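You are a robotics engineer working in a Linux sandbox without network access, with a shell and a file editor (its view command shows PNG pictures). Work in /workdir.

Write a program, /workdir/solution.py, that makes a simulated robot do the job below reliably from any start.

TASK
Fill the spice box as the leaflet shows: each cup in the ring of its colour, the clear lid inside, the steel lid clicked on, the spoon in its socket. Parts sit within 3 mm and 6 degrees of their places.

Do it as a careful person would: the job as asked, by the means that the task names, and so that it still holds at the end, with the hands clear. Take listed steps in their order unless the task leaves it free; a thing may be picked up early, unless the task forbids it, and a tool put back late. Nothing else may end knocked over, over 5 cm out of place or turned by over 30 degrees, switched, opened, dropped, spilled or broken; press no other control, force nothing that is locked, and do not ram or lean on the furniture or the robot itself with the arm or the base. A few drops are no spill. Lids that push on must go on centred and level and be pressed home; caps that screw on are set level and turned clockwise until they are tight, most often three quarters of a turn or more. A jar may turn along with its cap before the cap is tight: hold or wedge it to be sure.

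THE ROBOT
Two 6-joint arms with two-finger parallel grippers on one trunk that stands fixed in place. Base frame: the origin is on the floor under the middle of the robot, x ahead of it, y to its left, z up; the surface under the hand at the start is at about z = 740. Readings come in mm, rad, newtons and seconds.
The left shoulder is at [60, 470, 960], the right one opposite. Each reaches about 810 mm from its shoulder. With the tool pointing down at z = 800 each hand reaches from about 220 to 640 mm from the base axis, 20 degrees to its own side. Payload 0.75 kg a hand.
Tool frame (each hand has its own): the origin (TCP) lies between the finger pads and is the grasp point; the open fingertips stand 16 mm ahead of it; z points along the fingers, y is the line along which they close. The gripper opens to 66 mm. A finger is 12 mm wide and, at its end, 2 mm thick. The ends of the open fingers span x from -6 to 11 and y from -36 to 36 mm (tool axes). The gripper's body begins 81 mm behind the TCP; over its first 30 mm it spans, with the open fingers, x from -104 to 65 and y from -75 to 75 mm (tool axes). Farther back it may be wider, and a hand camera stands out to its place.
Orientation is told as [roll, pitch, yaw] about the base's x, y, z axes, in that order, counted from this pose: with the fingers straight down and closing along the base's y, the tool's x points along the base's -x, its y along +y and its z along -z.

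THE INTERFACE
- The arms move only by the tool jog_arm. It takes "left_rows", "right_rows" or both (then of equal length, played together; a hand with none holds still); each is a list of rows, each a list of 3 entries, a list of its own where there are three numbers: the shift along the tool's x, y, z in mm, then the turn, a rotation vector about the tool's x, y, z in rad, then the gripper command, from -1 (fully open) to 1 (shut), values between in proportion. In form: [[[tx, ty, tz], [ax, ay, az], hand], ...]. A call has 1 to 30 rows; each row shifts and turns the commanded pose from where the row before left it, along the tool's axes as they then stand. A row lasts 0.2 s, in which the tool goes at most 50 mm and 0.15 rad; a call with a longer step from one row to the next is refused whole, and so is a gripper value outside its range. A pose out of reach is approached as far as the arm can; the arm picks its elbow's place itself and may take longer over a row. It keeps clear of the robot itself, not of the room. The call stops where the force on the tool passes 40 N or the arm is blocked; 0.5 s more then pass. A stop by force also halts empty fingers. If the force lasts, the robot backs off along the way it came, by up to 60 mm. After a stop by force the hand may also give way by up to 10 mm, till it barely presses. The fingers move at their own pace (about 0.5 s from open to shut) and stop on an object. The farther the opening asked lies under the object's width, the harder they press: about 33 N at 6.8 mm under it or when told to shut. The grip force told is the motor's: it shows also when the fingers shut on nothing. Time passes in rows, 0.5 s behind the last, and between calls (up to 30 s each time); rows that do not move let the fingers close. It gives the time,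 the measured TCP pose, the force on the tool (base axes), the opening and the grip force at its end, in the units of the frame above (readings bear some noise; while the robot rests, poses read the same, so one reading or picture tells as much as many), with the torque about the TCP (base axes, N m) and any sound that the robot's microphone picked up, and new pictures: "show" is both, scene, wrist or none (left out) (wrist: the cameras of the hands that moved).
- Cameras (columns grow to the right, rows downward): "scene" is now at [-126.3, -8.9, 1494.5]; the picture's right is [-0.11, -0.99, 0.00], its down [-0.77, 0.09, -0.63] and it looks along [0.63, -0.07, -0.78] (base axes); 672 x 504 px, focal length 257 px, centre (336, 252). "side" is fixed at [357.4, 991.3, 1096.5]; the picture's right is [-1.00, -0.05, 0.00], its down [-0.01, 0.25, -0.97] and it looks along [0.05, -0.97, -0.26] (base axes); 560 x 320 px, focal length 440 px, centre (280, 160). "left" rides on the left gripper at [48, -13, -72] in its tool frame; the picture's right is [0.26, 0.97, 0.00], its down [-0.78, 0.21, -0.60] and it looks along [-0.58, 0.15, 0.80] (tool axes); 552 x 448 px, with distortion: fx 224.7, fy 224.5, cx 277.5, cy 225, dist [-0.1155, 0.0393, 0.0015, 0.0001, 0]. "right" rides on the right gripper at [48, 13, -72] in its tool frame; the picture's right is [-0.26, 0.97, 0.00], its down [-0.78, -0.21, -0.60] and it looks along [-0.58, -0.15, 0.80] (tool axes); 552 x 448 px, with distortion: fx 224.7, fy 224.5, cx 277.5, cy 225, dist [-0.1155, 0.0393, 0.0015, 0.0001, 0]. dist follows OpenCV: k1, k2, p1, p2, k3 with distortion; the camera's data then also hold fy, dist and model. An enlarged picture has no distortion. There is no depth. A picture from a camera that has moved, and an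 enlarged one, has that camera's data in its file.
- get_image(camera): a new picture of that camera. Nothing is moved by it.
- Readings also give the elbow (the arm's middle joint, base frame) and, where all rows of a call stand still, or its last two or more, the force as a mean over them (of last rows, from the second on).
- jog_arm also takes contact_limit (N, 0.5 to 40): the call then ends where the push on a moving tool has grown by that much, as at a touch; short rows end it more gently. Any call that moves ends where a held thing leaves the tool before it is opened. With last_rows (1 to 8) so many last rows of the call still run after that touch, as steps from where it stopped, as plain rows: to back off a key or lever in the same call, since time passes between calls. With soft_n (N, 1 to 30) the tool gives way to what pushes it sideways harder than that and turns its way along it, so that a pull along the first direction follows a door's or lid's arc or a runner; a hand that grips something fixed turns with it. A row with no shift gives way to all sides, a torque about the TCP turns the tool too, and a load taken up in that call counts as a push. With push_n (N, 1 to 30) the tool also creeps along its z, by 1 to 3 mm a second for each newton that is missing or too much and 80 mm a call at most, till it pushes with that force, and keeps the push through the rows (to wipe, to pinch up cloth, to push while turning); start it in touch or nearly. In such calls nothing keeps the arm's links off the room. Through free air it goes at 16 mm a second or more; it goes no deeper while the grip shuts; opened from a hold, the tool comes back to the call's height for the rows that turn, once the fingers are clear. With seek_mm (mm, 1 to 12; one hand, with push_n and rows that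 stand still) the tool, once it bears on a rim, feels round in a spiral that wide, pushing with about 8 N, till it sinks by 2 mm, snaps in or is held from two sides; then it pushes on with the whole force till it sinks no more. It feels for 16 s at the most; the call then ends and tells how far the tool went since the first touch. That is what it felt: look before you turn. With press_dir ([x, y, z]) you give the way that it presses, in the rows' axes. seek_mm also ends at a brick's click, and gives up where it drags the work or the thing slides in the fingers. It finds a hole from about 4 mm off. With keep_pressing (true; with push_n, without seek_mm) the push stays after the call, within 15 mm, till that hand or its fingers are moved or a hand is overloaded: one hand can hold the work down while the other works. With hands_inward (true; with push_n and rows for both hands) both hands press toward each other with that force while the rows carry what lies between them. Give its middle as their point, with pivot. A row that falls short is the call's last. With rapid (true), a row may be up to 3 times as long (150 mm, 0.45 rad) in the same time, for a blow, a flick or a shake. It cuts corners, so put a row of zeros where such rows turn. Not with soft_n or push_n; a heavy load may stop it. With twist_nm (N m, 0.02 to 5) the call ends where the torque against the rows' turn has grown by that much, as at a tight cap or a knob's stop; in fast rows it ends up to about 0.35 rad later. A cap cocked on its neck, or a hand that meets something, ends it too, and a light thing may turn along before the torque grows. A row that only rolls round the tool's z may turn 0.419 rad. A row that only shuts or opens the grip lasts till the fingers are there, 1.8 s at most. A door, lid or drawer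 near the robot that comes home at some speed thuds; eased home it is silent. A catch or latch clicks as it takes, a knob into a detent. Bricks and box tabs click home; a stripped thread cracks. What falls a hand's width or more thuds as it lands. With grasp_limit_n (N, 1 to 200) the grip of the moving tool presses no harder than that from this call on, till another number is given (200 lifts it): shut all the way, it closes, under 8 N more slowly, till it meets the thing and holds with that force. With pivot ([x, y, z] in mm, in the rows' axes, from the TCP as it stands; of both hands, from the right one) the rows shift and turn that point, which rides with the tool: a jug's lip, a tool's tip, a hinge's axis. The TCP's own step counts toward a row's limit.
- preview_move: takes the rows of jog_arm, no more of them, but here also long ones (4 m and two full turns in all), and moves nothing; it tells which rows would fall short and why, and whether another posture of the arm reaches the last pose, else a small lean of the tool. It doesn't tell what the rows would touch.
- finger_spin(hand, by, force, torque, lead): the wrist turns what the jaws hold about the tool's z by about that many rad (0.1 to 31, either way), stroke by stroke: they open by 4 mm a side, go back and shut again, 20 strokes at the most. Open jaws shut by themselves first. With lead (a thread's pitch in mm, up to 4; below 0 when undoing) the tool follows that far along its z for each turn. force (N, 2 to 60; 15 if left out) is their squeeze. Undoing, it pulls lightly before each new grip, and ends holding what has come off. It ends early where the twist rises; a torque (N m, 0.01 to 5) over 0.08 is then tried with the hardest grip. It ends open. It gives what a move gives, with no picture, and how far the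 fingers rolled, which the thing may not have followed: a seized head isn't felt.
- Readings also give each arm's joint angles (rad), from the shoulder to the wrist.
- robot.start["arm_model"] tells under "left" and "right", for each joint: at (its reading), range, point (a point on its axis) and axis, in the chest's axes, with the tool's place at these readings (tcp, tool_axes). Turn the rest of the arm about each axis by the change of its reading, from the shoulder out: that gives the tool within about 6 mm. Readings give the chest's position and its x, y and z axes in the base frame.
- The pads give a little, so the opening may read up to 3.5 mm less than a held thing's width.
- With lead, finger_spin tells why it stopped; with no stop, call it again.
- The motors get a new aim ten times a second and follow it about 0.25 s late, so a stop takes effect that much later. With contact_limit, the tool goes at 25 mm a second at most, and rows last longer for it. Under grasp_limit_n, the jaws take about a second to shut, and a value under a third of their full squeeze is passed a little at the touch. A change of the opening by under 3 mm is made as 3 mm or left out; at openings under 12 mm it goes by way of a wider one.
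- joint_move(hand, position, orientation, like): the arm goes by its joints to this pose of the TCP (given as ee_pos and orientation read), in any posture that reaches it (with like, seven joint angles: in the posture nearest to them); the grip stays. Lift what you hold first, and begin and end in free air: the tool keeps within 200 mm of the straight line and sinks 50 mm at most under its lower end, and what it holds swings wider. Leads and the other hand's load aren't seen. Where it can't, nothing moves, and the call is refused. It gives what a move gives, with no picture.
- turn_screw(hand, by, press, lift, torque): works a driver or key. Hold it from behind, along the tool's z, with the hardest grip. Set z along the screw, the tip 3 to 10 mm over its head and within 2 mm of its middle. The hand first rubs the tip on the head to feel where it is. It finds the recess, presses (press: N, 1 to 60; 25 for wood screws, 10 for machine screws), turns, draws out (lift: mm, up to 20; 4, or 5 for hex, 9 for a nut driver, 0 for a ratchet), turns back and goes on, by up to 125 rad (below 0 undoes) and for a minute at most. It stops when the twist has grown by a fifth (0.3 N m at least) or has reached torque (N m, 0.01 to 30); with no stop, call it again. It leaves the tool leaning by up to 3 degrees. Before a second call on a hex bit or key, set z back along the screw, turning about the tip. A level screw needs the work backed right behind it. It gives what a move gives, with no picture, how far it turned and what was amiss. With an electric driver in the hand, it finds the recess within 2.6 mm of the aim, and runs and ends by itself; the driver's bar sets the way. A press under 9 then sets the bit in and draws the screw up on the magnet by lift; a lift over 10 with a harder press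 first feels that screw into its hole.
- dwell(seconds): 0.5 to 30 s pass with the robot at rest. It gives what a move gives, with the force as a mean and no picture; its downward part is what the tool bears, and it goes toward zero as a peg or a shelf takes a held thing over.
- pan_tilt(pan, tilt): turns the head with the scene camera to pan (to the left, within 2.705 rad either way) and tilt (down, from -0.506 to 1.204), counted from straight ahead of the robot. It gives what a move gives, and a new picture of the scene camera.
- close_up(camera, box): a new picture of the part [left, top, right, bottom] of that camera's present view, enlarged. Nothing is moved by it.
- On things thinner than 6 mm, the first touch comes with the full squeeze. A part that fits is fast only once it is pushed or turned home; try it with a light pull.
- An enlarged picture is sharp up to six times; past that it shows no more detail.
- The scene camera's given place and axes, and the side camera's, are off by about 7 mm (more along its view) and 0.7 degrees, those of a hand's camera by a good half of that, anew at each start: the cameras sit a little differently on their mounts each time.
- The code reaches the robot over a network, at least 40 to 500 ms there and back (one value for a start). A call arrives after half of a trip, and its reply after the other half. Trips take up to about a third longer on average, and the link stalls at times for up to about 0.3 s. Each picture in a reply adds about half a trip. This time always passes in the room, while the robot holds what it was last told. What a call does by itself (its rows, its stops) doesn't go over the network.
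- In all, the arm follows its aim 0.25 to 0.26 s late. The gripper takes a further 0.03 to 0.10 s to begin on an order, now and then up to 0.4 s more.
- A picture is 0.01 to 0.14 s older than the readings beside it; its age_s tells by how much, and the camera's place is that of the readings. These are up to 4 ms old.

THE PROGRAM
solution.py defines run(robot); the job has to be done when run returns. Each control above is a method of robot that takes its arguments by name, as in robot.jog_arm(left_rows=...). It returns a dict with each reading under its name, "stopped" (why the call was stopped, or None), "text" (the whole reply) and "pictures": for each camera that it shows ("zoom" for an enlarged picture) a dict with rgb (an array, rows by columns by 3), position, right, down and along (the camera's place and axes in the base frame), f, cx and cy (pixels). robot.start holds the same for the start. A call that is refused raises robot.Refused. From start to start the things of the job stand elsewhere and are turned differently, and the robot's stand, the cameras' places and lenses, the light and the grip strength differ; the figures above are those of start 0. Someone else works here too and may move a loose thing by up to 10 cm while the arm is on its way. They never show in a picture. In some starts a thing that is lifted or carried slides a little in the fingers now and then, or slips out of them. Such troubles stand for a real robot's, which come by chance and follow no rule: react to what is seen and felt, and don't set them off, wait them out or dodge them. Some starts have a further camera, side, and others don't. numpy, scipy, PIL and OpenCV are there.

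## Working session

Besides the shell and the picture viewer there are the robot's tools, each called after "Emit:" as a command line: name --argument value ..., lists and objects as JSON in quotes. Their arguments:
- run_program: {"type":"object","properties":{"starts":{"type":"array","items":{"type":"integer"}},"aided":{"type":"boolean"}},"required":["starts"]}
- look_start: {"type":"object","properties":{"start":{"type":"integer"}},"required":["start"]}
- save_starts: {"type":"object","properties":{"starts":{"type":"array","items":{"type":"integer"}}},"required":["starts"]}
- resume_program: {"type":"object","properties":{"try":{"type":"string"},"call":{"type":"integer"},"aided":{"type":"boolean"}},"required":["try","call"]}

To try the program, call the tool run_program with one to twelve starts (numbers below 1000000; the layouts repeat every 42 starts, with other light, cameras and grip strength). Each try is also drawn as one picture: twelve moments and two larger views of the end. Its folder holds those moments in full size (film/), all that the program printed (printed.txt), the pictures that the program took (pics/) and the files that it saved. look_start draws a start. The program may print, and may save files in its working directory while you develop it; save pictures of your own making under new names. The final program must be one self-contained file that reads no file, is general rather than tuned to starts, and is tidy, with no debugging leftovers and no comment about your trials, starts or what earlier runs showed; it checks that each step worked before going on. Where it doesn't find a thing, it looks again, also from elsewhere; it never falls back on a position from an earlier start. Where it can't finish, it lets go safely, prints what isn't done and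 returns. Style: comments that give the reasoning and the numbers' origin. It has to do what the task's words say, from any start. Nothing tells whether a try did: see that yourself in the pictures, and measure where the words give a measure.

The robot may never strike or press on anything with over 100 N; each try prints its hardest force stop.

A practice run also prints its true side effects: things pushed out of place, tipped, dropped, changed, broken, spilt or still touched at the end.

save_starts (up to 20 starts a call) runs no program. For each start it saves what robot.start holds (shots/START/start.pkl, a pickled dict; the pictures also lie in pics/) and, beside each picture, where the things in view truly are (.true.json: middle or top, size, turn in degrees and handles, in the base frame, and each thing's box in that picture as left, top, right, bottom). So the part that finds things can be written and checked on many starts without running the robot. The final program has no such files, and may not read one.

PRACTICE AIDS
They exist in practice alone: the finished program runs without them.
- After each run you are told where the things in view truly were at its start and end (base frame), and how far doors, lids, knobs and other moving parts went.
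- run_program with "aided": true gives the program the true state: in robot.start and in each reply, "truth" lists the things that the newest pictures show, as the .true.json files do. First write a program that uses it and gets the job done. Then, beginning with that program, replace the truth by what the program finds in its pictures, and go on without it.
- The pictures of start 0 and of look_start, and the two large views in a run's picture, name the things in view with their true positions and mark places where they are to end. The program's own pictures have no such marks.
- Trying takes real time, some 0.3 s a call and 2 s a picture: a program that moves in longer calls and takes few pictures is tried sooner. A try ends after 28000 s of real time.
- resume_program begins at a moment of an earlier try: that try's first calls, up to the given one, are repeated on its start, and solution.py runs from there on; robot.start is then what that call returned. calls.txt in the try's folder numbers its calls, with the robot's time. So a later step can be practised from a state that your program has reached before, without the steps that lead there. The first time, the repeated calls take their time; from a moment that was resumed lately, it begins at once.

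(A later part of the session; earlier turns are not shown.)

```bash
cd /workdir/dev; cat src/70_plan.py; cat debug.py
```

```text
# ---------------------------------------------------------------------------------- planning

# The fingers toe in, so they bear near their tips; this is the middle of that patch in the tool's axes.
PINCH = np.array([2.5, 0.0, 11.0])
YAWS = np.arange(0, 360, 15) * DEG
# Leaning the hand is what lets it reach past 590 mm; beyond 45 degrees its camera meets the table.
LEANS = np.array([0, 10, 18, 25, 31, 37, 44, -10, -20, -30]) * DEG


def pinching(point, yaw, lean):
    R = tool_axes(yaw, lean)
    return pose(point - R @ PINCH, R)


def hand_points(opening):
    """Points on the fingers, and on the rest of the hand: knuckles, rail, camera and bracket."""
    tips = [p for hand in (-1, 1) for z in (16, 10, 4, -4, -12, -22, -32) for p in finger_section(opening, z, hand)]
    out = opening / 2 + 28
    body = (brick((-25, 3, 31), (-out, -opening / 2, opening / 2, out), (-42,))
            + brick((-25, 0, 25), np.linspace(-75, 75, 9), (-81,))
            + brick((45, 62), np.linspace(-32, 32, 5), (-62,)) + brick((72,), np.linspace(-32, 32, 5), (-80,))
            + brick((-106, -80, -55), np.linspace(-30, 30, 4), (-98,)))
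    return np.array(tips), np.array(body)


class Handling:
    """How a kind of thing is taken: where, how wide the fingers open and what they read when shut.

    `clear` is how far above its grasp the hand has to be for the fingertips to clear the thing.
    """

    def __init__(self, grasps, width, opening, clear):
        self.grasps, self.width, self.opening, self.clear = grasps, width, opening, clear


def round_grasps(height, leans=LEANS):
    return [pinching(height * UP, yaw, lean) for yaw in YAWS for lean in leans]


# A cup is held 11 mm under its rim, so that the fingertips stay above the holder's plate.
CUP_HOLD = Handling(round_grasps(32), 40.5, 56, 24)
# The holder is held by the web between its middle ring and an outer one, the tips well under the plate.
HOLDER_HOLD = Handling([pinching(centre / 2 + 10.5 * UP, np.arctan2(centre[1], centre[0]) + flip, lean)
                        for centre in list(RINGS.values())[1:] for flip in (-np.pi / 2, np.pi / 2) for lean in LEANS],
                       12.6, 30, 22)
CLEAR_LID_HOLD = Handling(round_grasps(12.5), 18.9, 40, 22)
STEEL_LID_HOLD = Handling(round_grasps(41), 24.9, 46, 22)
# The spoon is held across the faces of its bowl, which fixes which way the bowl looks.
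SPOON_HOLD = Handling([pinching(np.array([0, 0, 70.0]), flip, lean) for flip in (-np.pi / 2, np.pi / 2) for lean in LEANS],
                      4.5, 26, 26)


class Planner:
    """Chooses hand, grasp and way by reach, joint limits and clearance."""

    def __init__(self, world):
        self.world = world
        self.hold = {cup: CUP_HOLD for cup in world.cups}
        self.hold.update({world.holder: HOLDER_HOLD, world.clear_lid: CLEAR_LID_HOLD,
                          world.steel_lid: STEEL_LID_HOLD, world.spoon: SPOON_HOLD})

    def solids(self, things, poses=None):
        """Upright cylinders (x, y, radius, top, bore) that cover some things."""
        rows = [np.array([0, 0, 0, 0, 0])]
        for thing, T in zip(things, poses or map(self.world.at, things)):
            lean = np.sin(tilt_of(T))
            for x, y, r, height in thing.solids:
                middle = apply(T, (x, y, height / 2))
                top = middle[2] + abs(T[2, 2]) * height / 2 + r * lean
                rows.append([middle[0], middle[1], r + lean * min(height / 2, 9), top, BOX_IN if r == BOX_OUT else -r])
        return np.array(rows)

    def clearance(self, points, solids):
        x, y, r, top, bore = solids.T
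        away = np.hypot(points[:, :1] - x, points[:, 1:2] - y)
        beside, above = np.maximum(away - r, bore - away), points[:, 2:] - top
        gap = np.where((beside > 0) & (above > 0), np.hypot(beside, above), np.maximum(beside, above))
        return gap.min()

    def reach_cost(self, arm, T):
        """The price of working at T and 45 mm above it; infinite if the arm cannot."""
        stretch = max(norm(wrist_of(arm.name, shifted(T, z * UP))) for z in (0, 45))
        if stretch > STRETCH - 2:
            return np.inf
        q = arm.reading_for(T)
        # Limits from the arm model, less a margin; the wrist must not be straight either.
        if q[1] > 1.2 or q[2] > 2.6 or abs(q[3]) > 1.3 or not 0.4 < q[4] < 2.1 or abs(q[5]) > 2.85:
            return np.inf
        return (max(stretch - 520, 0) / 30) ** 2 + (q[5] / 2) ** 2 + (np.arccos(-T[2, 2]) / (18 * DEG)) ** 2

    def judge(self, arm, thing, opening, skip=()):
        """A function that prices the hand's pose T with the thing at a given place."""
        tips, body = hand_points(opening)
        solids, prices = self.solids(self.world.others(thing, *skip)), {}

        def price(T, place):
            key = np.round(T * 20).astype(int).tobytes()
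            if key not in prices:
                prices[key] = self.reach_cost(arm, T)
                if prices[key] < np.inf:
                    fine, coarse = apply(T, tips), apply(T, body)
                    own = self.solids([thing], [place])
                    room = min(self.clearance(fine, solids), self.clearance(coarse, np.r_[solids, own]) - 5,
                               coarse[:, 2].min() - TABLE - 20, fine[:, 2].min() - TABLE + 2)
                    prices[key] += 25 / room if room > 1 else np.inf
            return prices[key]

        return price

    def placing(self, arm, thing, grasps, goals):
        """For each grasp, the price and the pose of the goal that suits it best."""
        # In the rings there is room for the fingers to open by 3 mm a side.
        price = self.judge(arm, thing, self.hold[thing].width + 7)
        return [min(((price(goal @ G, goal), goal) for goal in goals), key=lambda o: o[0]) for G in grasps]

    def carry(self, thing, start, goals, arms=None, near=False):
        """The best (price, arm, grasp) for bringing a thing from `start` to one of the goals, or None."""
        hold, options = self.hold[thing], []
        for arm in arms or self.world.arms.values():
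            price = self.judge(arm, thing, hold.opening)
            taking = [(price(start @ G, start), G) for G in hold.grasps]
            taking = [(cost, G) for cost, G in taking if cost < np.inf]
            for (cost, G), (more, _) in zip(taking, self.placing(arm, thing, [G for _, G in taking], goals)):
                # Once the hand is there, it should not swing round for a small gain.
                swing = 1.5 * norm(between(arm.here, start @ G)[3:]) if near else 0
                options.append((cost + more + swing, arm, G))
        best = min(options, key=lambda o: o[0], default=None)
        return best if best and best[0] < np.inf else None

    def free_spots(self, thing, keep_clear=()):
        """Level places for a thing, those first that have room round them and are near its arm."""
        world, r = self.world, thing.solids[0][2]
        solids = self.solids(world.others(thing))
        solids[:, 3:] = [9999, -999]
        spots = []
        for x in np.arange(world.table_edge + r + 20, world.at(world.boards[0])[0, 3] + BOARD_HALF[0] - r, 15):
            for y in np.arange(world.at(world.boards[0])[1, 3] - BOARD_HALF[1], world.at(world.boards[1])[1, 3] + BOARD_HALF[1], 15):
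                p = np.array([x, y, TABLE])
                depth = world.inside_boards(p)
                room = min([self.clearance(p[None], solids)] + [norm(p[:2] - c[:2]) - far for c, far in keep_clear]) - r
                if room > 12 and (depth > max(thing.base, min(r, 40)) + 4 or depth < -r - 8):
                    p[2] += BOARD_TOP * (depth > 0)
                    spots.append((400 / min(room, 50) + norm(p - world.at(thing)[:3, 3]) / 60, p))
        return [p for _, p in sorted(spots, key=lambda s: s[0])]

    def by_way_of(self, thing, goals, keep_clear=()):
        """A plan to set a thing down on the way: (arm, grasp, poses there), from where it can go on."""
        start, best, tried = self.world.at(thing), None, []
        for p in self.free_spots(thing, keep_clear):
            if any(norm(p - other) < 40 for other in tried) or len(tried) > (3 if best else 25):
                continue
            tried.append(p)
            for there in [[upright(p, yaw)] for yaw in YAWS[::2]] if thing.turns else [[upright(p, yaw) for yaw in YAWS]]:
                first = self.carry(thing, start, there)
                second = first and (self.carry(thing, there[0], goals) if goals else (0,))
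                if second and (best is None or first[0] + second[0] + len(tried) < best[0]):
                    best = (first[0] + second[0] + len(tried), first[1], first[2], there)
        return best and best[1:]

    def way(self, arm, goal):
        """Poses up, across and down to a goal, no higher than it takes to clear all that stands there."""
        start, points = arm.here, np.vstack(hand_points(arm.opening))
        if arm.held:
            load = self.world.belief.value[arm.held.name]
            points = np.vstack([points] + [apply(load, around((x, y, 0), r, 16)) for x, y, r, _ in arm.held.solids[:1]])
        if norm((goal - start)[:2, 3]) < 15 and norm(between(start, goal)[3:]) < 0.15:
            return [goal]
        solids = self.solids(self.world.others(arm.held))
        for z in max(start[2, 3], goal[2, 3]) + np.arange(0, 200, 10):
            a, b = (shifted(T, (z - T[2, 3]) * UP) for T in (start, goal))
            swept = np.vstack([apply(T, points) for T in arm.path(a, b, 15)])
            # A cup or the box may have been moved into the way unseen, so stay above those everywhere.
            if swept[:, 2].min() > TABLE + BOX_TOP + 10 and self.clearance(swept, solids) > 14:
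                break
        return [a, b, goal]


# ===== development aids =====
import pickle, time, traceback, os
np.set_printoptions(precision=1, suppress=True, linewidth=200)
LOG=open('log.txt','w'); REC=[]; CUR={'t':0,'n':0}
_print=print
def note(*a):
    LOG.write(f"[{CUR['t']:.0f}] "+' '.join(f'{x:.2f}' if isinstance(x,float) else str(x) for x in a)+'\n'); LOG.flush()
def print(*a): note(*a); _print(f"[{CUR['t']:.0f}]",*a)
_take=Arm.take
def take(self,reply):
    _take(self,reply); CUR['t']=reply['t']
    REC.append(('read',reply['t'],self.name,self.read,getattr(self,'aim',None),self.opening,reply[self.name+'_ft_force']))
    for l in reply['text'].split('\n'):
        if 'sound' in l.lower() or 'heard' in l.lower(): note('SOUND',l)
    if reply['stopped']: note('STOP',self.name,reply['stopped'])
Arm.take=take
_pic=World.picture
def picture(self,arm=None,box=None):
    flush(self); v=_pic(self,arm,box); CUR['n']+=1; v.n=CUR['n']; v.marks=[]; v.words=[]; CUR.setdefault('views',[]).append(v); return v
World.picture=picture
def flush(w,all=False):
    keep=[]
    for v in CUR.get('views',[]):
        if v.arm is None and not all and v.n>CUR['n']-3 and not v.words: keep.append(v); continue
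        im=(v.rgb[...,::-1]**0.75*255).astype(np.uint8)
        for uv,ok in v.marks:
            for u in np.round(uv).astype(int): im[np.clip(u[1],0,im.shape[0]-1),np.clip(u[0],0,im.shape[1]-1)]=(0,255,0) if ok else (0,0,255)
        cv2.putText(im,f"{v.n} "+' '.join(v.words)[:70],(2,12),0,0.42,(0,255,255),1)
        cv2.imwrite(f'v{v.n:03d}.png',im)
    CUR['views']=keep
_sight=World.sight
def sight(self,view,thing,slack=None):
    r=_sight(self,view,thing,slack); CUR['seen'].append(r); return r
World.sight=sight; CUR['seen']=[]
_upd=Belief.update
def upd(self,model,names,seen,info,pull): CUR['used']=(seen,info,pull); _upd(self,model,names,seen,info,pull)
Belief.update=upd
_obs=World.observe
def observe(self,view,thing,slack=None):
    CUR['seen']=[]; CUR['used']=None; exp,pri=self.belief.predict(*self.model(view,thing)); place=self.at(thing)
    r=_obs(self,view,thing,slack); S=[s for s in CUR['seen'] if s]
    if not S: return r
    s=[x for x in S if CUR['used'] and x[0] is CUR['used'][0]] or S; s=s[0]
    P=self.visible(view,thing,s[0],place@inv(s[0]))[0]; view.marks.append((view.pixels(apply(s[0],P)),r)); view.words.append(f'{thing.name[:5]}{s[3]*100:.0f}')
    d=between(exp,s[0]); d=np.r_[place[:3,:3]@d[:3],place[:3,:3]@d[3:]/DEG]
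    if view.arm or not r or s is not S[0]: note(f"v{view.n}",view.arm.name[0] if view.arm else 's',thing.name,'HELD' if isinstance(thing.parent,Arm) else '',r,'/'.join(f'{x[3]:.2f}' for x in S),'MOVED' if s is not S[0] else '',len(P),d)
    if r: REC.append(('see',CUR['t'],view.n,view.arm and view.arm.name,view.arm and view.arm.q.copy(),view.told,thing.name,getattr(thing.parent,'name',None),view.arm and view.arm.held and view.arm.held.name,CUR['used'],self.at(thing)))
    return r
World.observe=observe
def wrapj(name):
    f=getattr(Job,name)
    def g(self,*a,**k):
        note('>',name,*[x.name for x in a if hasattr(x,'name')]); REC.append(('step',CUR['t'],name,[x.name for x in a if hasattr(x,'name')])); return f(self,*a,**k)
    setattr(Job,name,g)
for n in('calibrate','pick','set_down','insert','slide_box','recover'): wrapj(n)
_ov=Job.overview
def ov(self):
    _ov(self); w=self.world; flush(w,True)
    now={t.name:w.at(t)[:3,3] if t.known else None for t in w.things}; old=CUR.get('old',{}); CUR['old']=now
    note('survey',*[f"{t.name}:{'?' if now[t.name] is None else np.round(now[t.name]).astype(int)}"+(f'y{yaw_of(w.at(t))/DEG:.0f}' if t.turns and t.known else '') for t in w.things if now[t.name] is None or old.get(t.name) is None or norm(now[t.name]-old[t.name])>4])
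Job.overview=ov
_run=run
def run(robot):
    _init=Job.__init__
    def init(self,r): _init(self,r); CUR['job']=self
    Job.__init__=init; t0=time.time()
    try: _run(robot)
    except Exception: print(traceback.format_exc()[-900:])
    w=CUR['job'].world; flush(w,True)
    for s,a in w.arms.items(): note(s,'offsets',w.belief.value[s]/DEG,'mount',between(a.told_mount,w.belief.value[a.mount])[:3])
    pickle.dump((REC,w.belief.value,{s:a.told_mount for s,a in w.arms.items()}),open('rec.pkl','wb')); note('real s',time.time()-t0)
```

```bash
cd /workdir/dev; cat src/80_job.py
```

```text
# ----------------------------------------------------------------------------------- the job

class Seat:
    """A part's place: the thing that takes it, the pose there, and how it is to be approached.

    `mouth` is the height above the place at which the part meets what guides it, `over` the height
    at which it clears all round it.
    """

    def __init__(self, parent, p, mouth, over):
        self.parent, self.pose, self.mouth, self.over = parent, pose(p), mouth, over


class Job:
    def __init__(self, robot):
        self.robot = robot
        self.world = world = World(robot)
        world.arms = {side: Arm(world, side) for side in ("right", "left")}
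        self.plan = Planner(world)
        self.seats = {world.holder: Seat(world.box, (0, 0, BOX_FLOOR), 36, 64)}
        self.seats.update((cup, Seat(world.holder, RINGS[cup.name], HOLDER_TOP, 64)) for cup in world.cups)
        self.seats[world.clear_lid] = Seat(world.box, (0, 0, BOX_FLOOR + CUP_TOP), 9, 22)
        self.seats[world.steel_lid] = Seat(world.box, (0, 0, 47), 9, 26)
        self.seats[world.spoon] = Seat(world.box, (0, SOCKET_Y, 8), 33, 56)
        self.head = self.box_home = self.survey = None
        self.clicked = False

    # Looking.

    def park(self, arm):
        """Out to the side and up, where the hand hides nothing from the head."""
        out = 1 if arm.name == "left" else -1
        goal = pose((330, 520 * out, 980), tool_axes(0.2 * out))
        if norm((arm.here - goal)[:3, 3]) > 60:
            if self.head is None:
                arm.jump(goal)
            else:
                arm.go(*self.plan.way(arm, goal), step=40)

    def overview(self):
        world = self.world
        for arm in world.arms.values():
            self.park(arm)
        if self.head is None:
            self.head = View(self.robot.pan_tilt(pan=0.0, tilt=0.9)["pictures"]["scene"])
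        self.survey = Survey(world, self.head)
        self.survey.update()
        if not world.spoon.known and world.block.known:
            world.settle(world.spoon, pose(), world.spoon.spread(0.7, 0.5, 0.03, 0.1), world.block)

    def look(self, arm, *things, slack=None, close=False):
        """Look at things with a hand's camera; Trouble if the first is not where it should be."""
        # The close view is the middle half of the picture, where the fingers and what they hold are.
        view = self.world.picture(arm, (138, 70, 414, 294) if close else None)
        seen = [self.world.observe(view, thing, slack if thing is things[0] else None) for thing in things]
        if not seen[0]:
            raise Trouble(f"the {arm.name} hand does not see the {things[0].name} where it should be")
        return view

    def calibrate(self, arm):
        """Learn an arm's errors by looking at the large things on its side from three postures."""
        world = self.world
        board = world.boards[arm.name == "left"]
        if not world.find_fingers(arm):
            print(f"The {arm.name} camera does not show the fingers as expected.")
        marks = [world.steel_lid, world.box, world.holder, board, world.clear_lid]
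        out = 1 if arm.name == "left" else -1
        found = 0
        for x, y, z, yaw, lean in ((-50, -30, 950, -0.3, 0), (0, -130, 930, -0.9, 0.35), (-40, 0, 910, 0.6, -0.2)):
            middle = world.at(board)[:3, 3]
            goal = pose((middle[0] + x, middle[1] + out * y, z), tool_axes(out * yaw, lean))
            arm.move(*self.plan.way(arm, goal))
            view = world.picture(arm)
            seen = [thing for thing in marks if thing.known]
            seen.sort(key=lambda thing: norm(world.at(thing)[:2, 3] - goal[:2, 3]) + 200 * (thing in (board, world.clear_lid)))
            found += sum(bool(world.observe(view, thing)) for thing in seen)
        if found < 4:
            arm.forget_offsets()
            raise Trouble(f"the {arm.name} hand does not recognise the things under it")
        arm.calibrated = True

    # Taking and putting.

    def pick(self, arm, thing, grasp, goals):
        world, hold = self.world, self.plan.hold[thing]
        if not arm.calibrated:
            self.calibrate(arm)
        arm.grip = 1 - hold.opening / 33
        arm.move(*self.plan.way(arm, shifted(world.at(thing) @ grasp, (hold.clear + 30) * UP)))
        level = world.rest(thing, world.at(thing)[:3, 3])[1]
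        slack = thing.spread(6, 0.5, 0.005, 0.08) if level else thing.spread(6, 4, 0.15, 0.08)
        self.look(arm, thing, slack=slack)
        plan = self.plan.carry(thing, world.at(thing), goals, [arm], near=True)
        if plan is None:
            raise Trouble(f"seen from near by, the {thing.name} cannot be taken as planned")
        grasp = plan[2]
        arm.move(*self.plan.way(arm, shifted(world.at(thing) @ grasp, hold.clear * UP)))
        self.look(arm, thing, slack=slack, close=thing.solids[0][2] < 30)
        goal = world.at(thing) @ grasp
        arm.arrive(shifted(goal, hold.clear * UP), 2, 6)
        arm.arrive(goal, 1.5, 2)
        if norm(arm.miss(goal)) > 5:
            raise Trouble(f"the fingers do not get down to the {thing.name}")
        arm.set_opening(hold.width - 9)
        if abs(arm.opening - hold.width) > 3:
            raise Trouble(f"the fingers shut to {arm.opening:.0f} mm on the {thing.name}")
        # Shutting centres the thing between the fingers.
        grip = inv(arm.here) @ world.at(thing)
        grip[1, 3] += inv(grasp)[1, 3] - grip[1, 3]
        world.settle(thing, grip, thing.spread(1.5, 1.5, 0.03, 0.04), arm)
        arm.held = thing
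        arm.move(shifted(arm.here, 30 * UP), step=12)
        self.check_grip(arm)

    def check_grip(self, arm, *also):
        """See how the thing sits in the fingers now, for it may have slid, and look at others too."""
        thing = arm.held
        if arm.opening < self.plan.hold[thing].width - 3.5:
            raise Trouble(f"the {thing.name} has slipped out of the fingers")
        self.world.belief.loosen(thing.name, thing.spread(0.3, 0.3, 0.004, 0.004))
        view = self.look(arm, thing, slack=thing.spread(3, 4, 0.1, 0.05), close=thing.solids[0][2] < 30)
        return [self.world.observe(view, other) for other in also]

    def hand_for(self, arm, place):
        """Where the hand has to be for the thing in it to be at a place."""
        return place @ inv(self.world.belief.value[arm.held.name])

    def release(self, arm, place, spread, parent=None):
        """Open a little, so as to touch nothing near by, and go straight up."""
        thing, hold = arm.held, self.plan.hold[arm.held]
        arm.set_opening(hold.width + 7)
        arm.held = None
        self.world.settle(thing, place, spread, parent)
        arm.move(shifted(arm.here, (hold.clear + 20) * UP), step=12)

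    def set_down(self, arm, goals):
        """Stand what the hand holds at a free spot."""
        thing = arm.held
        price, place = self.plan.placing(arm, thing, [inv(self.world.belief.value[thing.name])], goals)[0]
        arm.move(*self.plan.way(arm, shifted(self.hand_for(arm, place), 25 * UP)))
        self.check_grip(arm)
        foot = self.world.belief.value[thing.name][:3, 3]
        arm.arrive(shifted(self.hand_for(arm, place), 6 * UP), 3, 3, foot)
        arm.go(shifted(self.hand_for(arm, place), -3 * UP), step=4, free=False)
        self.release(arm, place, thing.spread(3, 0.5, 0.002, 0.05))

    def goals(self, thing):
        seat = self.seats[thing]
        place = self.world.at(seat.parent) @ seat.pose
        if seat.parent is not self.world.box and seat.parent.parent is not self.world.box:
            place = self.goals(seat.parent)[0] @ seat.pose
        return [place] if thing.turns else [place @ upright((0, 0, 0), yaw) for yaw in YAWS]

    def insert(self, arm):
        """Bring the held part into its place, steering by pictures of both."""
        world, thing = self.world, arm.held
        seat = self.seats[thing]
        price, place = self.plan.placing(arm, thing, [inv(world.belief.value[thing.name])], self.goals(thing))[0]
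        if price == np.inf:
            print("no good pose")
        there = inv(world.at(seat.parent)) @ place

        def hand(height):
            return shifted(self.hand_for(arm, world.at(seat.parent) @ there), height * UP)

        def guide(close):
            self.check_grip(arm)
            view = world.picture(arm)
            if world.observe(view, seat.parent, seat.parent.spread(3, 0.3, 0.003, 0.03)) is False:
                raise Trouble(f"the {seat.parent.name} is not where it was")

        arm.move(*self.plan.way(arm, hand(seat.over)))
        guide(False)
        for attempt in range(4):
            foot = world.belief.value[thing.name][:3, 3]
            arm.arrive(hand(max(seat.over - 6, seat.mouth + 6) if attempt == 0 else seat.mouth + 6), 2, 4, foot)
            arm.arrive(hand(seat.mouth + 6), 1.5, 3, foot)
            guide(True)
            arm.arrive(hand(seat.mouth + 4), 0.9, 2.5, foot)
            note("mouth", arm.miss(hand(seat.mouth), foot))
            arm.go(hand(-3), step=5, free=False)
            short = arm.miss(hand(0), foot)
            note("down", short, arm.reply[arm.name + "_ft_force"])
            if short[2] < 3:
                break
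        else:
            raise Trouble(f"the {thing.name} does not go down into its place")
        if thing is world.steel_lid:
            self.press(arm, hand(0))
        self.release(arm, there, thing.spread(1, 1, 0.005, 0.02), seat.parent)

    def press(self, arm, home):
        for depth in (10, 20, 35, 50, 70, 90):
            stopped = arm.go(shifted(home, -depth * UP), step=200, free=False)
            note("press", depth, arm.miss(home), arm.reply[arm.name + "_ft_force"], stopped, [l for l in arm.reply["text"].split("\n") if "sound" in l or "click" in l])
            if "click" in arm.reply["text"] or stopped:
                self.clicked = "click" in arm.reply["text"]
                break
        arm.go(arm.here, free=False)

    def seated(self, thing):
        seat = self.seats[thing]
        if not thing.known or not seat.parent.known:
            return False
        off = between(self.world.at(seat.parent) @ seat.pose, self.world.at(thing))
        return thing.parent is seat.parent and norm(off[:3]) < 4

    # Moving the box.

    def slide_box(self, target):
        """Draw the box by the inside of its wall, or push it by the outside, with shut fingers."""
        world, box = self.world, self.world.box
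        way = unit((target - world.at(box)[:3, 3]) * [1, 1, 0])
        pull = way[0] < 0

        def touch(p, gap=0.0):
            # The shut fingers are some 8 mm from their middle to where the rim meets them.
            return p * [1, 1, 0] + way * (BOX_IN - 8 - gap if pull else -BOX_OUT - 10 - gap) + (TABLE + 40) * UP

        options = []
        for arm in world.arms.values():
            price = self.plan.judge(arm, box, 0, skip=[t for t in world.things if t.parent is box and not pull])
            for yaw in YAWS:
                for lean in LEANS:
                    ends = [(pinching(touch(p, gap), yaw, lean), upright(p, yaw_of(world.at(box))))
                            for p, gap in ((world.at(box)[:3, 3], 15), (target, 0))]
                    options.append((sum(price(*end) for end in ends) + (0 if arm.calibrated else 2), arm, yaw, lean))
        price, arm, yaw, lean = min(options, key=lambda o: o[0])
        if price == np.inf:
            raise Trouble("the box is out of reach")
        if not arm.calibrated:
            self.calibrate(arm)
        arm.move(*self.plan.way(arm, shifted(pinching(touch(world.at(box)[:3, 3], 15), yaw, lean), 65 * UP)))
        self.look(arm, box, slack=box.spread(6, 0.5, 0.003, 0.05))
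        start = pinching(touch(world.at(box)[:3, 3], 15), yaw, lean)
        arm.set_opening(0)
        arm.arrive(shifted(start, 35 * UP), 3, 6)
        arm.arrive(start, 3, 3)
        stopped = arm.go(pinching(touch(target), yaw, lean), step=8, free=False)
        note("slid", arm.name, yaw, lean, arm.miss(pinching(touch(target), yaw, lean)), arm.reply[arm.name + "_ft_force"], stopped)
        world.settle(box, upright(target, yaw_of(world.at(box))), box.spread(7, 0.5, 0.002, 0.15))
        back = shifted(arm.here, -8 * way)
        arm.grip = -1.0
        arm.grip = 1.0
        arm.move(back, shifted(back, 65 * UP), step=15)

    def workplace(self):
        """Where both arms reach into the box: at the table's front, just clear of the right board."""
        world = self.world
        p = np.array([world.table_edge + BOX_OUT + 10, world.at(world.boards[0])[1, 3] + BOARD_HALF[1], TABLE])
        while world.inside_boards(p + around((0, 0, 0), 124, 24)).max() > 0 and p[1] < 200:
            p[1] += 2
        return p

    def draw_box_near(self):
        world, target = self.world, self.workplace()
        here = world.at(world.box)[:3, 3]
        lane = [(here + s * (target - here) + v, r) for s in np.linspace(0, 1, 12)
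                for v, r in ((0, BOX_OUT + 4), (world.at(world.box)[:3, 1] * SOCKET_Y, 12))]
        for thing in [*world.cups, world.holder, world.clear_lid, world.steel_lid]:
            if thing.known and thing.parent is None:
                p = world.at(thing)[:3, 3]
                if min(norm(p[:2] - c[:2]) - r for c, r in lane) < thing.solids[0][2]:
                    goals = [shifted(goal, target - here) for goal in self.goals(thing)]
                    plan = self.plan.by_way_of(thing, goals, [(c, r + 25) for c, r in lane])
                    if plan is None:
                        raise Trouble(f"the {thing.name} is in the way of the box and cannot be moved")
                    self.pick(plan[0], thing, plan[1], plan[2])
                    self.set_down(plan[0], plan[2])
                    return
        self.slide_box(target)

    # The steps.

    def step(self, thing):
        """One action toward seating a part."""
        world = self.world
        for needed in (world.box, thing):
            if not needed.known:
                raise Trouble(f"the {needed.name} is nowhere to be seen")
        if thing is world.holder and norm(world.at(world.box)[:2, 3] - self.workplace()[:2]) > 16:
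            return self.draw_box_near()
        plan = self.plan.carry(thing, world.at(thing), self.goals(thing))
        if plan is None:
            plan = self.plan.by_way_of(thing, self.goals(thing))
            if plan is None:
                raise Trouble(f"no hand can bring the {thing.name} to its place")
            self.pick(plan[0], thing, plan[1], plan[2])
            return self.set_down(plan[0], plan[2])
        note("plan", thing.name, plan[0], plan[1].name, np.arccos(-plan[2][2, 2]) / DEG)
        if thing.solids[0][2] > 80:
            if not plan[1].calibrated:
                self.calibrate(plan[1])
            arm = plan[1]
            place = self.plan.placing(arm, thing, [plan[2]], self.goals(thing))[0][1]
            arm.grip = -1.0
            arm.move(*self.plan.way(arm, shifted(place @ plan[2], 75 * UP)))
            self.look(arm, world.box, slack=world.box.spread(4, 0.3, 0.003, 0.05))
        self.pick(plan[1], thing, plan[2], self.goals(thing))
        self.insert(plan[1])

    def recover(self):
        """After trouble: put down what is still held, and lift the hands clear."""
        for arm in self.world.arms.values():
            thing = arm.held
            if thing and arm.opening > self.plan.hold[thing].width - 3.5:
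                arm.go(shifted(arm.here, 50 * UP), step=12)
                spots = self.plan.free_spots(thing)
                self.set_down(arm, [upright(p, yaw) for p in spots[:30:5] for yaw in YAWS])
            elif thing:
                arm.held, thing.known, thing.parent = None, False, None
            if arm.here[2, 3] < TABLE + 110:
                arm.set_opening(min(arm.opening + 8, 66))
                arm.go(shifted(arm.here, (TABLE + 120 - arm.here[2, 3]) * UP), step=15)

    def do(self):
        world, troubles = self.world, 0
        for _ in range(40):
            self.overview()
            if self.box_home is None and world.box.known:
                self.box_home = world.at(world.box)[:3, 3].copy()
            todo = [thing for thing in self.seats if not self.seated(thing)]
            try:
                if todo:
                    self.step(todo[0])
                elif norm(world.at(world.box)[:3, 3] - self.box_home) > 35:
                    here = world.at(world.box)[:3, 3]
                    self.slide_box(self.box_home + 15 * unit(here - self.box_home))
                else:
                    return
            except Trouble as why:
                print(f"Trouble: {why}.")
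                troubles += 1
                self.recover()
                if troubles > 4:
                    break


def run(robot):
    Job(robot).do()
```

View /workdir/start0/pics/000_scene.png

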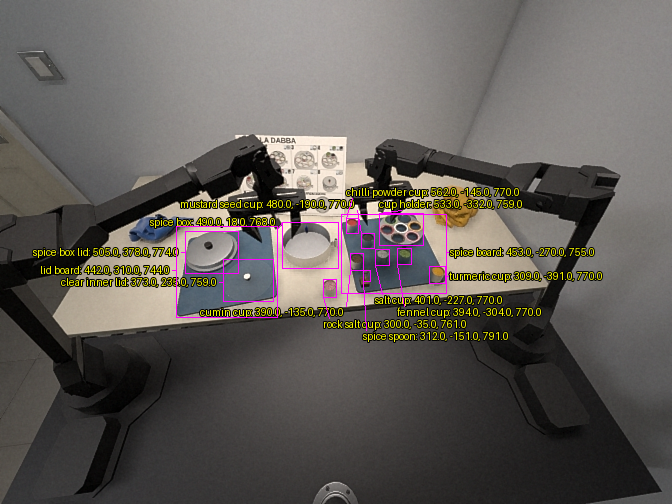

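```bash
cd /workdir/runs; ls 011_start2 | head -30; ls 011_start2/film; cat 011_start16/log.txt | cut -c1-220
```

```text
calls.txt
film
film.png
log.txt
pics
printed.txt
rec.pkl
solution.py
v001.png
v002.png
v003.png
v004.png
v005.png
v006.png
v007.png
v008.png
v009.png
v010.png
v011.png
v012.png
v013.png
v014.png
v015.png
v016.png
v017.png
v018.png
v019.png
v020.png
v021.png
v022.png
00_0s.png
01_42s.png
02_60s.png
03_93s.png
04_117s.png
05_153s.png
06_186s.png
07_232s.png
08_292s.png
09_366s.png
10_431s.png
11_510s.png
[4] survey right board:[ 542 -265  741]y0 left board:[552 310 740]y-6 box:[587  32 741]y0 holder:[ 633 -368  751]y176 steel lid:[628 362 750] clear lid:[469 254 749] spoon block:[ 408 -141  748]y-0 salt:[ 493 -220  749] 
[4] > slide_box
[4] > calibrate left
[32] v5 l steel lid  True 0.64  204 [10.6  5.3  4.2  2.  -0.  -1.1]
[32] v5 l clear lid  True 0.56  123 [-0.1 -1.1 -2.8  0.8 -0.7  0.2]
[32] v5 l left board  True 0.92  97 [ 1.   0.5 -1.8  0.2  0.1  0. ]
[32] v5 l box  False 0.44  26 [-0.  -0.3  2.  -0.2  0.1  0.1]
[36] v6 l box  True 0.57  255 [ 0.6 -0.8 -0.5 -0.1 -0.3 -0.1]
[36] v6 l steel lid  True 0.65  90 [ 0.2  0.1  1.2  0.2 -0.1 -0.1]
[36] v6 l left board  True 0.93  49 [ 0.1 -0.   0.   0.1 -0.   0.1]
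[42] v7 l steel lid  True 0.64  211 [-1.2  1.3  0.4  0.   0.  -0. ]
[42] v7 l left board  True 0.92  76 [-0.   0.  -0.1 -0.1  0.  -0.1]
[42] v7 l clear lid  True 0.55  112 [-0.2  0.  -0.   0.  -0.1 -0.1]
[46] v8 l box  True 0.61/0.61  325 [ 1.   1.4  0.3  0.2 -0.  -0.2]
[56] slid left 5.76 0.44 [8.5 4.1 2.6] [7.2, -6.9, -2.6] None
[63] survey right board:[ 549 -267  741]y1 left board:[557 308 739]y-6 box:[433  15 741]y1 holder:[ 640 -370  752]y177 steel lid:[633 360 750] clear lid:[473 250 750] spoon block:[ 415 -144  747]y0 salt:[ 500 -223  749] 
[63] plan holder 15.39 right 0.00
[63] > calibrate right
[70] v13 r holder  True 0.82  219 [ 1.1 -6.3  1.1 -1.2 -1.8 -2.6]
[70] v13 r right board  True 0.94  76 [-2.7  1.1  2.8  0.3  0.1  0.1]
[70] v13 r box  True 0.58  101 [-0.2  0.1 -0.5  0.  -0.  -0. ]
[73] v14 r box  True 0.66  157 [ 1.2  0.2 -1.3 -0.1 -0.1 -0.1]
[73] v14 r right board  True 0.96  47 [ 0.9 -0.3  1.8 -0.2 -0.2  0.1]
[79] v15 r holder  True 0.82  448 [-0.5 -0.9 -0.6  0.  -0.  -0.1]
[79] v15 r right board  True 0.94  58 [ 0.  -0.1 -0.1  0.1 -0.   0.1]
[89] v16 r box  True 0.58/0.58  303 [ 0.6 -0.8  1.7  0.2  0.1  0.1]
[89] > pick right holder
[97] v17 r holder  True 0.82/0.83  630 [-1.3  0.2 -1.3 -0.1  0.1 -0.1]
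[99] v18 r holder  True 0.74/0.74  649 [-0.2 -0.   0.1 -0.1  0.  -0. ]
[103] v19 r holder HELD True 0.64/0.64  412 [-0.9 -0.1 -0.5 -0.1  0.2 -0.2]
[103] > insert right
[113] v20 r holder HELD True 0.66/0.66  426 [ 0.1  0.1 -0.2 -0.  -0.3 -0. ]
[117] v22 r holder HELD True 0.67/0.67  421 [ 0.   0.  -0.1  0.  -0.1  0. ]
[117] v23 r box  True 0.54/0.56  58 [ 1.6  0.3  2.3  0.  -0.3 -0.1]
[123] mouth [-0.7 -0.7  4.6]
[126] down [0.6 1.5 0.1] [-1.0, 0.2, 4.9]
[137] survey right board:[ 544 -269  742]y0 holder:[429  14 747]y1 salt:[ 495 -224  750] fennel:[ 487 -302  748] mustard:[ 417 -221  748] chilli:[ 661 -148  749] turmeric:[ 412 -408  749] rock salt:[ 561 -147  749] cumin
[137] plan salt 9.11 right 18.00
[137] > pick right salt
[145] v27 r salt  True 0.72/0.73  115 [-2.7  3.3  0.3  0.2 -0.   0.3]
[146] v28 r salt  True 0.80/0.80  239 [ 0.3  0.4 -0.1 -0.1  0.1  0.1]
[151] v29 r salt HELD True 0.70/0.70  246 [ 0.5  0.2 -0.5 -0.1  0.1  0. ]
[151] > insert right
[154] v30 r salt HELD True 0.75/0.75  248 [ 0.1  0.1 -0.1 -0.   0.  -0. ]
[154] v31 r holder  True 0.37/0.71 MOVED 513 [ 5.4 -0.6 -0.9  0.1  0.1 -0.3]
[162] v32 r salt HELD True 0.69/0.69  248 [-0.1 -0.  -0.  -0.   0.1 -0. ]
[162] v33 r holder  True 0.69/0.69  538 [ 0.1  0.2  0.2 -0.1  0.1  0. ]
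[167] mouth [-0.1 -0.8  3. ]
[169] down [-0.1  0.  -0.7] [-2.6, -3.3, 5.1]
[178] survey salt:[430  15 746]
[178] plan fennel 14.41 right 25.00
[178] > pick right fennel
[186] v37 r fennel  True 0.75/0.76  112 [-5.7  4.2  1.2 -0.1  0.2  0.7]
[188] v38 r fennel  True 0.80/0.80  246 [-0.6 -0.3  0.6  0.1  0.  -0.1]
[193] v39 r fennel HELD True 0.73/0.73  246 [ 0.4 -0.2  0.4  0.2 -0.1 -0. ]
[193] > insert right
[198] v40 r fennel HELD True 0.66/0.67  245 [ 0.  -0.  -0.2 -0.1  0.2 -0. ]
[198] v41 r holder  True 0.70/0.70  359 [ 5.5 -2.4 -0.9  0.1 -0.1 -0.6]
[203] v42 r fennel HELD True 0.71/0.71  247 [-0.1 -0.  -0.  -0.   0.   0. ]
[203] v43 r holder  True 0.70/0.70  423 [0.2 0.4 0.1 0.  0.  0. ]
[209] mouth [0.1 0.4 3.5]
[211] down [ 0.2  1.  -0.8] [-1.6, -3.5, 5.3]
[218] survey fennel:[480  46 746]
[218] plan mustard 14.55 right 30.00
[218] > pick right mustard
[226] v47 r mustard  True 0.52/0.52  73 [-1.8  2.   2.1  0.2  0.   0.2]
[228] v48 r mustard  True 0.80/0.80  165 [-1.1  0.4  0.5  0.  -0.   0.1]
[232] v49 r mustard HELD True 0.80/0.80  196 [-0.2  0.4  0.3  0.6 -0.9  0. ]
[232] > insert right
[242] v50 r mustard HELD True 0.74/0.74  196 [ 0.   0.3 -0.3  0.5 -0.1 -0. ]
[242] v51 r holder  True 0.44/0.73 MOVED 256 [ 4.  -2.2 -2.1 -0.3  0.2 -0.4]
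[247] v52 r mustard HELD True 0.74/0.74  196 [ 0.1  0.1  0.3  0.1 -0.3  0. ]
[247] v53 r holder  True 0.75/0.76  271 [-0.4  0.3 -0.1  0.   0.1 -0.1]
[249] mouth [-0.1 -0.3  3.8]
[251] down [0.2 0.1 0.9] [-1.4, -1.4, 5.2]
[263] survey mustard:[482 -12 747]
[263] plan chilli 18.94 right 31.00
[263] > pick right chilli
[272] v57 r chilli  True 0.76/0.76  119 [-2.3  0.5 -0.4 -0.1  0.2  0.1]
[273] v58 r chilli  True 0.80/0.80  251 [-0.6 -0.4  0.5  0.  -0.2  0. ]
[279] v59 r chilli HELD True 0.73/0.73  241 [-0.7 -0.6  0.   0.2 -0.1 -0. ]
[279] > insert right
[283] v60 r chilli HELD True 0.70/0.70  244 [ 0.   0.   0.1  0.1 -0.1 -0. ]
[283] v61 r holder  True 0.71/0.71  255 [ 1.   1.6  1.1  0.2 -0.2 -0. ]
[287] v62 r chilli HELD True 0.69/0.69  244 [ 0.  -0.   0.  -0.  -0.1 -0. ]
[287] v63 r holder  True 0.69/0.68  287 [ 0.3  0.5 -0.1  0.  -0.   0.1]
[287] mouth [-0.   0.9  6.1]
[290] down [ 0.5  0.5 -0.7] [-0.3, 1.0, 4.1]
[298] survey chilli:[431  73 745]
[298] plan turmeric 7.97 right 10.00
[298] > pick right turmeric
[304] v67 r turmeric  True 0.65/0.66  110 [-2.   2.2  0.1  0.1  0.4  0.1]
[306] v68 r turmeric  True 0.76/0.77  237 [-0.3  0.5  1.1 -0.2  0.1  0.3]
[310] v69 r turmeric HELD True 0.81/0.81  250 [-0.7 -0.5 -0.2  0.  -0.1 -0. ]
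[310] > insert right
[316] v70 r turmeric HELD True 0.77/0.77  253 [-0.   0.  -0.   0.   0.1 -0. ]
[316] v71 r holder  True 0.69/0.69  155 [ 3.4 -2.  -1.   0.  -0.2 -0.2]
[319] v72 r turmeric HELD True 0.73/0.73  255 [ 0.  -0.2  0.1 -0.1 -0.2  0. ]
[319] v73 r holder  True 0.73/0.74  146 [ 0.  -0.1  0.2  0.1  0.  -0. ]
[319] mouth [0.1 0.3 6.4]
[322] down [ 0.1 -0.5 -0.3] [0.7, 1.2, 6.2]
[330] survey turmeric:[432 -40 745]
[330] plan rock salt 10.69 right 10.00
[330] > pick right rock salt
[338] v77 r rock salt  True 0.67/0.67  112 [-1.3  0.1  0.4 -0.1  0.2  0.1]
[340] v78 r rock salt  True 0.81/0.81  238 [-0.1  0.   0.5 -0.  -0.   0. ]
[344] v79 r rock salt HELD True 0.72/0.73  249 [-0.3 -0.5 -0.2  0.2 -0.1 -0. ]
[344] > insert right
[348] v80 r rock salt HELD True 0.72/0.72  252 [ 0.  -0.   0.1  0.1  0.  -0. ]
[348] v81 r holder  True 0.73/0.72  154 [ 1.5  1.5  0.4  0.2 -0.2 -0.1]
[353] v82 r rock salt HELD True 0.70/0.70  253 [-0.2 -0.1  0.1 -0.1  0.1  0. ]
[353] v83 r holder  True 0.73/0.73  155 [ 0.4  0.  -0.3  0.  -0.1 -0.1]
[353] mouth [-0.4  0.4  5.8]
[356] down [ 0.4  1.1 -0.1] [-0.1, -0.8, 7.1]
[363] survey rock salt:[384 -11 747]
[363] plan cumin 15.02 right 31.00
[363] > pick right cumin
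[371] v87 r cumin  True 0.68/0.68  117 [-2.6  0.4  1.  -0.   0.2  0. ]
[373] v88 r cumin  True 0.72/0.72  252 [-1.1 -0.2  1.5 -0.2 -0.1  0.2]
[377] v89 r cumin HELD True 0.72/0.72  243 [-1.2 -0.8  0.   0.1 -0.2 -0. ]
[377] > insert right
[382] v90 r cumin HELD True 0.71/0.72  248 [ 0.1 -0.1  0.1  0.  -0.   0. ]
[382] v91 r holder  True 0.78/0.78  186 [ 1.4 -0.  -1.9  0.2  0.  -0.3]
[387] v92 r cumin HELD True 0.74/0.73  248 [-0.  -0.1  0.  -0.   0.   0. ]
[387] v93 r holder  True 0.78/0.78  176 [-0.1  0.2  0.3  0.1  0.   0. ]
[390] mouth [0.1 0.2 4.7]
[392] down [ 0.6  0.6 -0.5] [-3.6, -5.3, 4.8]
[403] survey cumin:[383  45 746]
[403] plan clear lid 8.55 left 10.00
[412] v97 l box  True 0.62/0.62  151 [ 1.3 -1.3 -1.9 -0.2 -0.   0.2]
[412] > pick left clear lid
[416] v98 l clear lid  True 0.62/0.64  121 [-2.5 -1.6  1.5  0.2 -0.3 -0.4]
[417] v99 l clear lid  True 0.60/0.61  126 [-0.2  0.4  0.6  0.  -0.1  0. ]
[422] v100 l clear lid HELD True 0.54/0.54  97 [-0.5  0.3 -0.5  0.5 -0.4 -0. ]
[422] > insert left
[426] v101 l clear lid HELD True 0.60/0.50  97 [-0.  -0.   0.4 -0.3 -0.3  0. ]
[426] v102 l box  True 0.73/0.76  82 [ 2.3  1.1 -1.8  0.   0.1  0.2]
[431] v103 l clear lid HELD True 0.58/0.54  98 [-0.  -0.   0.1 -0.1 -0.1 -0. ]
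[431] v104 l box  True 0.75/0.74  75 [ 0.3 -0.3 -0.4 -0.   0.   0. ]
[433] mouth [ 0.6 -0.3  5.5]
[434] down [ 0.9 -0.5  3.4] [-3.6, 4.8, 7.6]
[435] v105 l clear lid HELD True 0.52/0.55  100 [-0.3 -0.1  0.1 -0.6  0.3 -0. ]
[435] v106 l box  True 0.75/0.75  73 [ 0.2  0.1 -0.1  0.   0.   0. ]
[441] mouth [ 0.5 -0.3  5.6]
[443] down [ 1.  -0.4  3.8] [0.6, 1.0, 13.3]
[445] v107 l clear lid HELD True 0.50/0.51  99 [ 0.4 -0.3 -0.4 -0.4 -0.7 -0. ]
[445] v108 l box  True 0.75/0.75  73 [ 0.2 -0.1 -0.3  0.   0.   0. ]
[447] mouth [-0.3 -0.1  3.5]
[448] down [ 0.9 -0.6  3.4] [-0.7, -0.7, 12.3]
[449] v109 l clear lid HELD True 0.52/0.48  99 [ 0.1 -0.1  0.2 -0.9 -0.7 -0. ]
[449] v110 l box  True 0.73/0.74  72 [-0.  -0.   0.2  0.   0.   0. ]
[451] mouth [-0.1 -0.2  4.6]
[453] down [ 0.6 -0.6  3.8] [2.0, -1.3, 12.3]
[453] Trouble: the clear lid does not go down into its place.
[453] > recover
[455] > set_down left
[458] v111 l clear lid HELD True 0.54/0.56  98 [ 0.1 -0.3  0.3 -1.1 -0.8 -0. ]
[470] survey clear lid:[441 239 750]
[470] plan clear lid 9.13 left 10.00
[478] v115 l box  True 0.62/0.61  153 [-1.   0.1 -0.4  0.   0.2  0.1]
[478] > pick left clear lid
[482] v116 l clear lid  True 0.67/0.68  118 [-0.1 -1.4  2.2 -0.2  0.1  0.1]
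[484] v117 l clear lid  True 0.68/0.68  125 [ 0.  -0.3  0.   0.   0.1 -0. ]
[488] v118 l clear lid HELD True 0.54/0.54  99 [-0.3 -0.1 -0.1 -0.  -0.1  0. ]
[488] > insert left
[491] v119 l clear lid HELD True 0.58/0.50  103 [-0.1  0.   0.2 -0.1 -0.2 -0. ]
[491] v120 l box  True 0.76/0.76  78 [ 1.1  0.8 -1.4  0.1 -0.   0.1]
[494] v121 l clear lid HELD True 0.61/0.50  103 [ 0.   0.   0.1 -0.1 -0.1  0. ]
[494] v122 l box  True 0.75/0.75  73 [ 0.1  0.  -0.3  0.  -0.  -0. ]
[498] mouth [0.1 0.8 4. ]
[500] down [ 0.6 -0.4  4.5] [0.1, 0.5, 10.3]
[501] v123 l clear lid HELD True 0.57/0.57  104 [ 0.  -0.2 -1.1 -0.1  0.8  0. ]
[501] v124 l box  True 0.76/0.78  71 [ 0.3 -0.4 -0.2  0.  -0.  -0. ]
[501] mouth [-0.6 -0.4  2.6]
[503] down [ 2.3 -1.5  5. ] [3.5, -2.9, 9.6]
[504] v125 l clear lid HELD True 0.47/0.50  100 [ 0.1  0.   0.2 -0.2 -0.7 -0. ]
[504] v126 l box  True 0.75/0.75  73 [ 0.2  0.2  0.1  0.  -0.  -0. ]
[504] mouth [0.3 0.8 5.3]
[506] down [ 1.  -0.6  4.2] [-2.4, 1.8, 8.2]
[508] v127 l clear lid HELD True 0.48/0.46  101 [-0.1  0.   0.5 -0.5 -0.4 -0. ]
[508] v128 l box  True 0.74/0.74  73 [-0.1 -0.2 -0.  -0.  -0.  -0. ]
[512] mouth [0.3 0.7 4.7]
[514] down [ 1.  -0.1  4.3] [-2.5, 2.2, 11.4]
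[514] Trouble: the clear lid does not go down into its place.
[514] > recover
[516] > set_down left
[519] v129 l clear lid HELD True 0.52/0.56  101 [ 0.5 -0.3 -0.  -0.6 -1.1  0. ]
[532] v131 s cumin  True 0.66/0.75 MOVED 65 [ 0.1 -0.7  0.3 -0.4  0.4 -0. ]
[532] survey
[532] plan clear lid 9.42 left 10.00
[540] v133 l box  True 0.61/0.62  152 [-0.6 -0.1 -0.2 -0.   0.1  0.2]
[540] > pick left clear lid
[544] v134 l clear lid  True 0.62/0.63  120 [-1.1 -0.7  1.9 -0.1  0.1  0. ]
[546] v135 l clear lid  True 0.64/0.64  126 [-0.  -0.   0.3 -0.  -0.1 -0. ]
[550] v136 l clear lid HELD True 0.52/0.52  99 [-0.3 -0.3 -0.4 -0.7 -0.6  0. ]
[550] > insert left
[554] v137 l clear lid HELD True 0.60/0.50  102 [-0.   0.3  0.3  0.4 -0.1 -0. ]
[554] v138 l box  True 0.72/0.73  77 [ 0.7 -0.1 -1.1 -0.   0.   0.1]
[556] v139 l clear lid HELD True 0.57/0.54  100 [ 0.4 -0.1 -0.5  0.4 -0.4 -0. ]
[556] v140 l box  True 0.67/0.67  76 [ 0.2 -0.   0.1  0.   0.   0. ]
[556] mouth [-0.3 -0.   5.2]
[558] down [ 2.6 -3.1  5.2] [-2.2, 2.0, 8.0]
[559] v141 l clear lid HELD True 0.45/0.43  98 [ 0.2 -0.2 -0.4 -0.7 -0.6  0. ]
[559] v142 l box  True 0.72/0.72  72 [-0.1 -0.1 -0.4  0.1  0.  -0. ]
[565] mouth [0.8 0.  4.5]
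[566] down [ 0.8 -1.   3.9] [-3.0, 4.1, 9.4]
[568] v143 l clear lid HELD True 0.52/0.53  99 [-0.1 -0.1  0.6 -1.1 -0.3  0. ]
[568] v144 l box  True 0.69/0.70  76 [ 0.  -0.1 -0.1  0.  -0.  -0. ]
[568] mouth [-0.5  0.5  5.9]
[570] down [ 1.7 -2.   5.2] [-9.6, 13.8, 5.0]
[571] v145 l clear lid HELD True 0.44/0.45  99 [ 0.4 -0.4 -0.6 -0.6 -0.5 -0. ]
[571] v146 l box  True 0.72/0.73  74 [-0.1  0.2 -0.   0.   0.   0. ]
[577] mouth [ 0.4 -0.3  6.4]
[578] down [ 0.5 -0.6  0.9] [-2.0, 1.7, 7.8]
[586] survey clear lid:[434  14 789] salt:? fennel:? chilli:? turmeric:? cumin:[430  71 749]
[586] Trouble: the salt is nowhere to be seen.
[586] > recover
[586] survey salt:? fennel:? chilli:? turmeric:?
[586] Trouble: the salt is nowhere to be seen.
[586] > recover
[586] survey salt:? fennel:? chilli:? turmeric:?
[586] Trouble: the salt is nowhere to be seen.
[586] > recover
[586] right offsets [-1.2  0.2 -0.5  1.7  1.6 -2.7] mount [ 2.9 -3.1 -4.3]
[586] left offsets [ 1.  -0.1 -0.5 -3.2  0.5  1.3] mount [ 4.2  0.1 -2.3]
[586] real s 1193.37
```

```bash
cd /workdir/dev; cat mont.py; rm -f m.png; python3 mont.py m.png 2 1 ../runs/011_start16/v10{0,1,2,5}.png
```

```text
import sys
from PIL import Image, ImageDraw
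# usage: mont.py out cols scale files...
out,cols,sc=sys.argv[1],int(sys.argv[2]),float(sys.argv[3]); fs=sys.argv[4:]
ims=[Image.open(f).convert('RGB') for f in fs]
w=int(max(i.width for i in ims)*sc); h=int(max(i.height for i in ims)*sc)
o=Image.new('RGB',(w*cols,h*((len(ims)+cols-1)//cols)))
for k,im in enumerate(ims):
    im=im.resize((int(im.width*sc),int(im.height*sc)),Image.LANCZOS); ImageDraw.Draw(im).text((3,3),fs[k].split('/')[-1],fill=(255,255,0))
    o.paste(im,((k%cols)*w,(k//cols)*h))
o.save(out)
```

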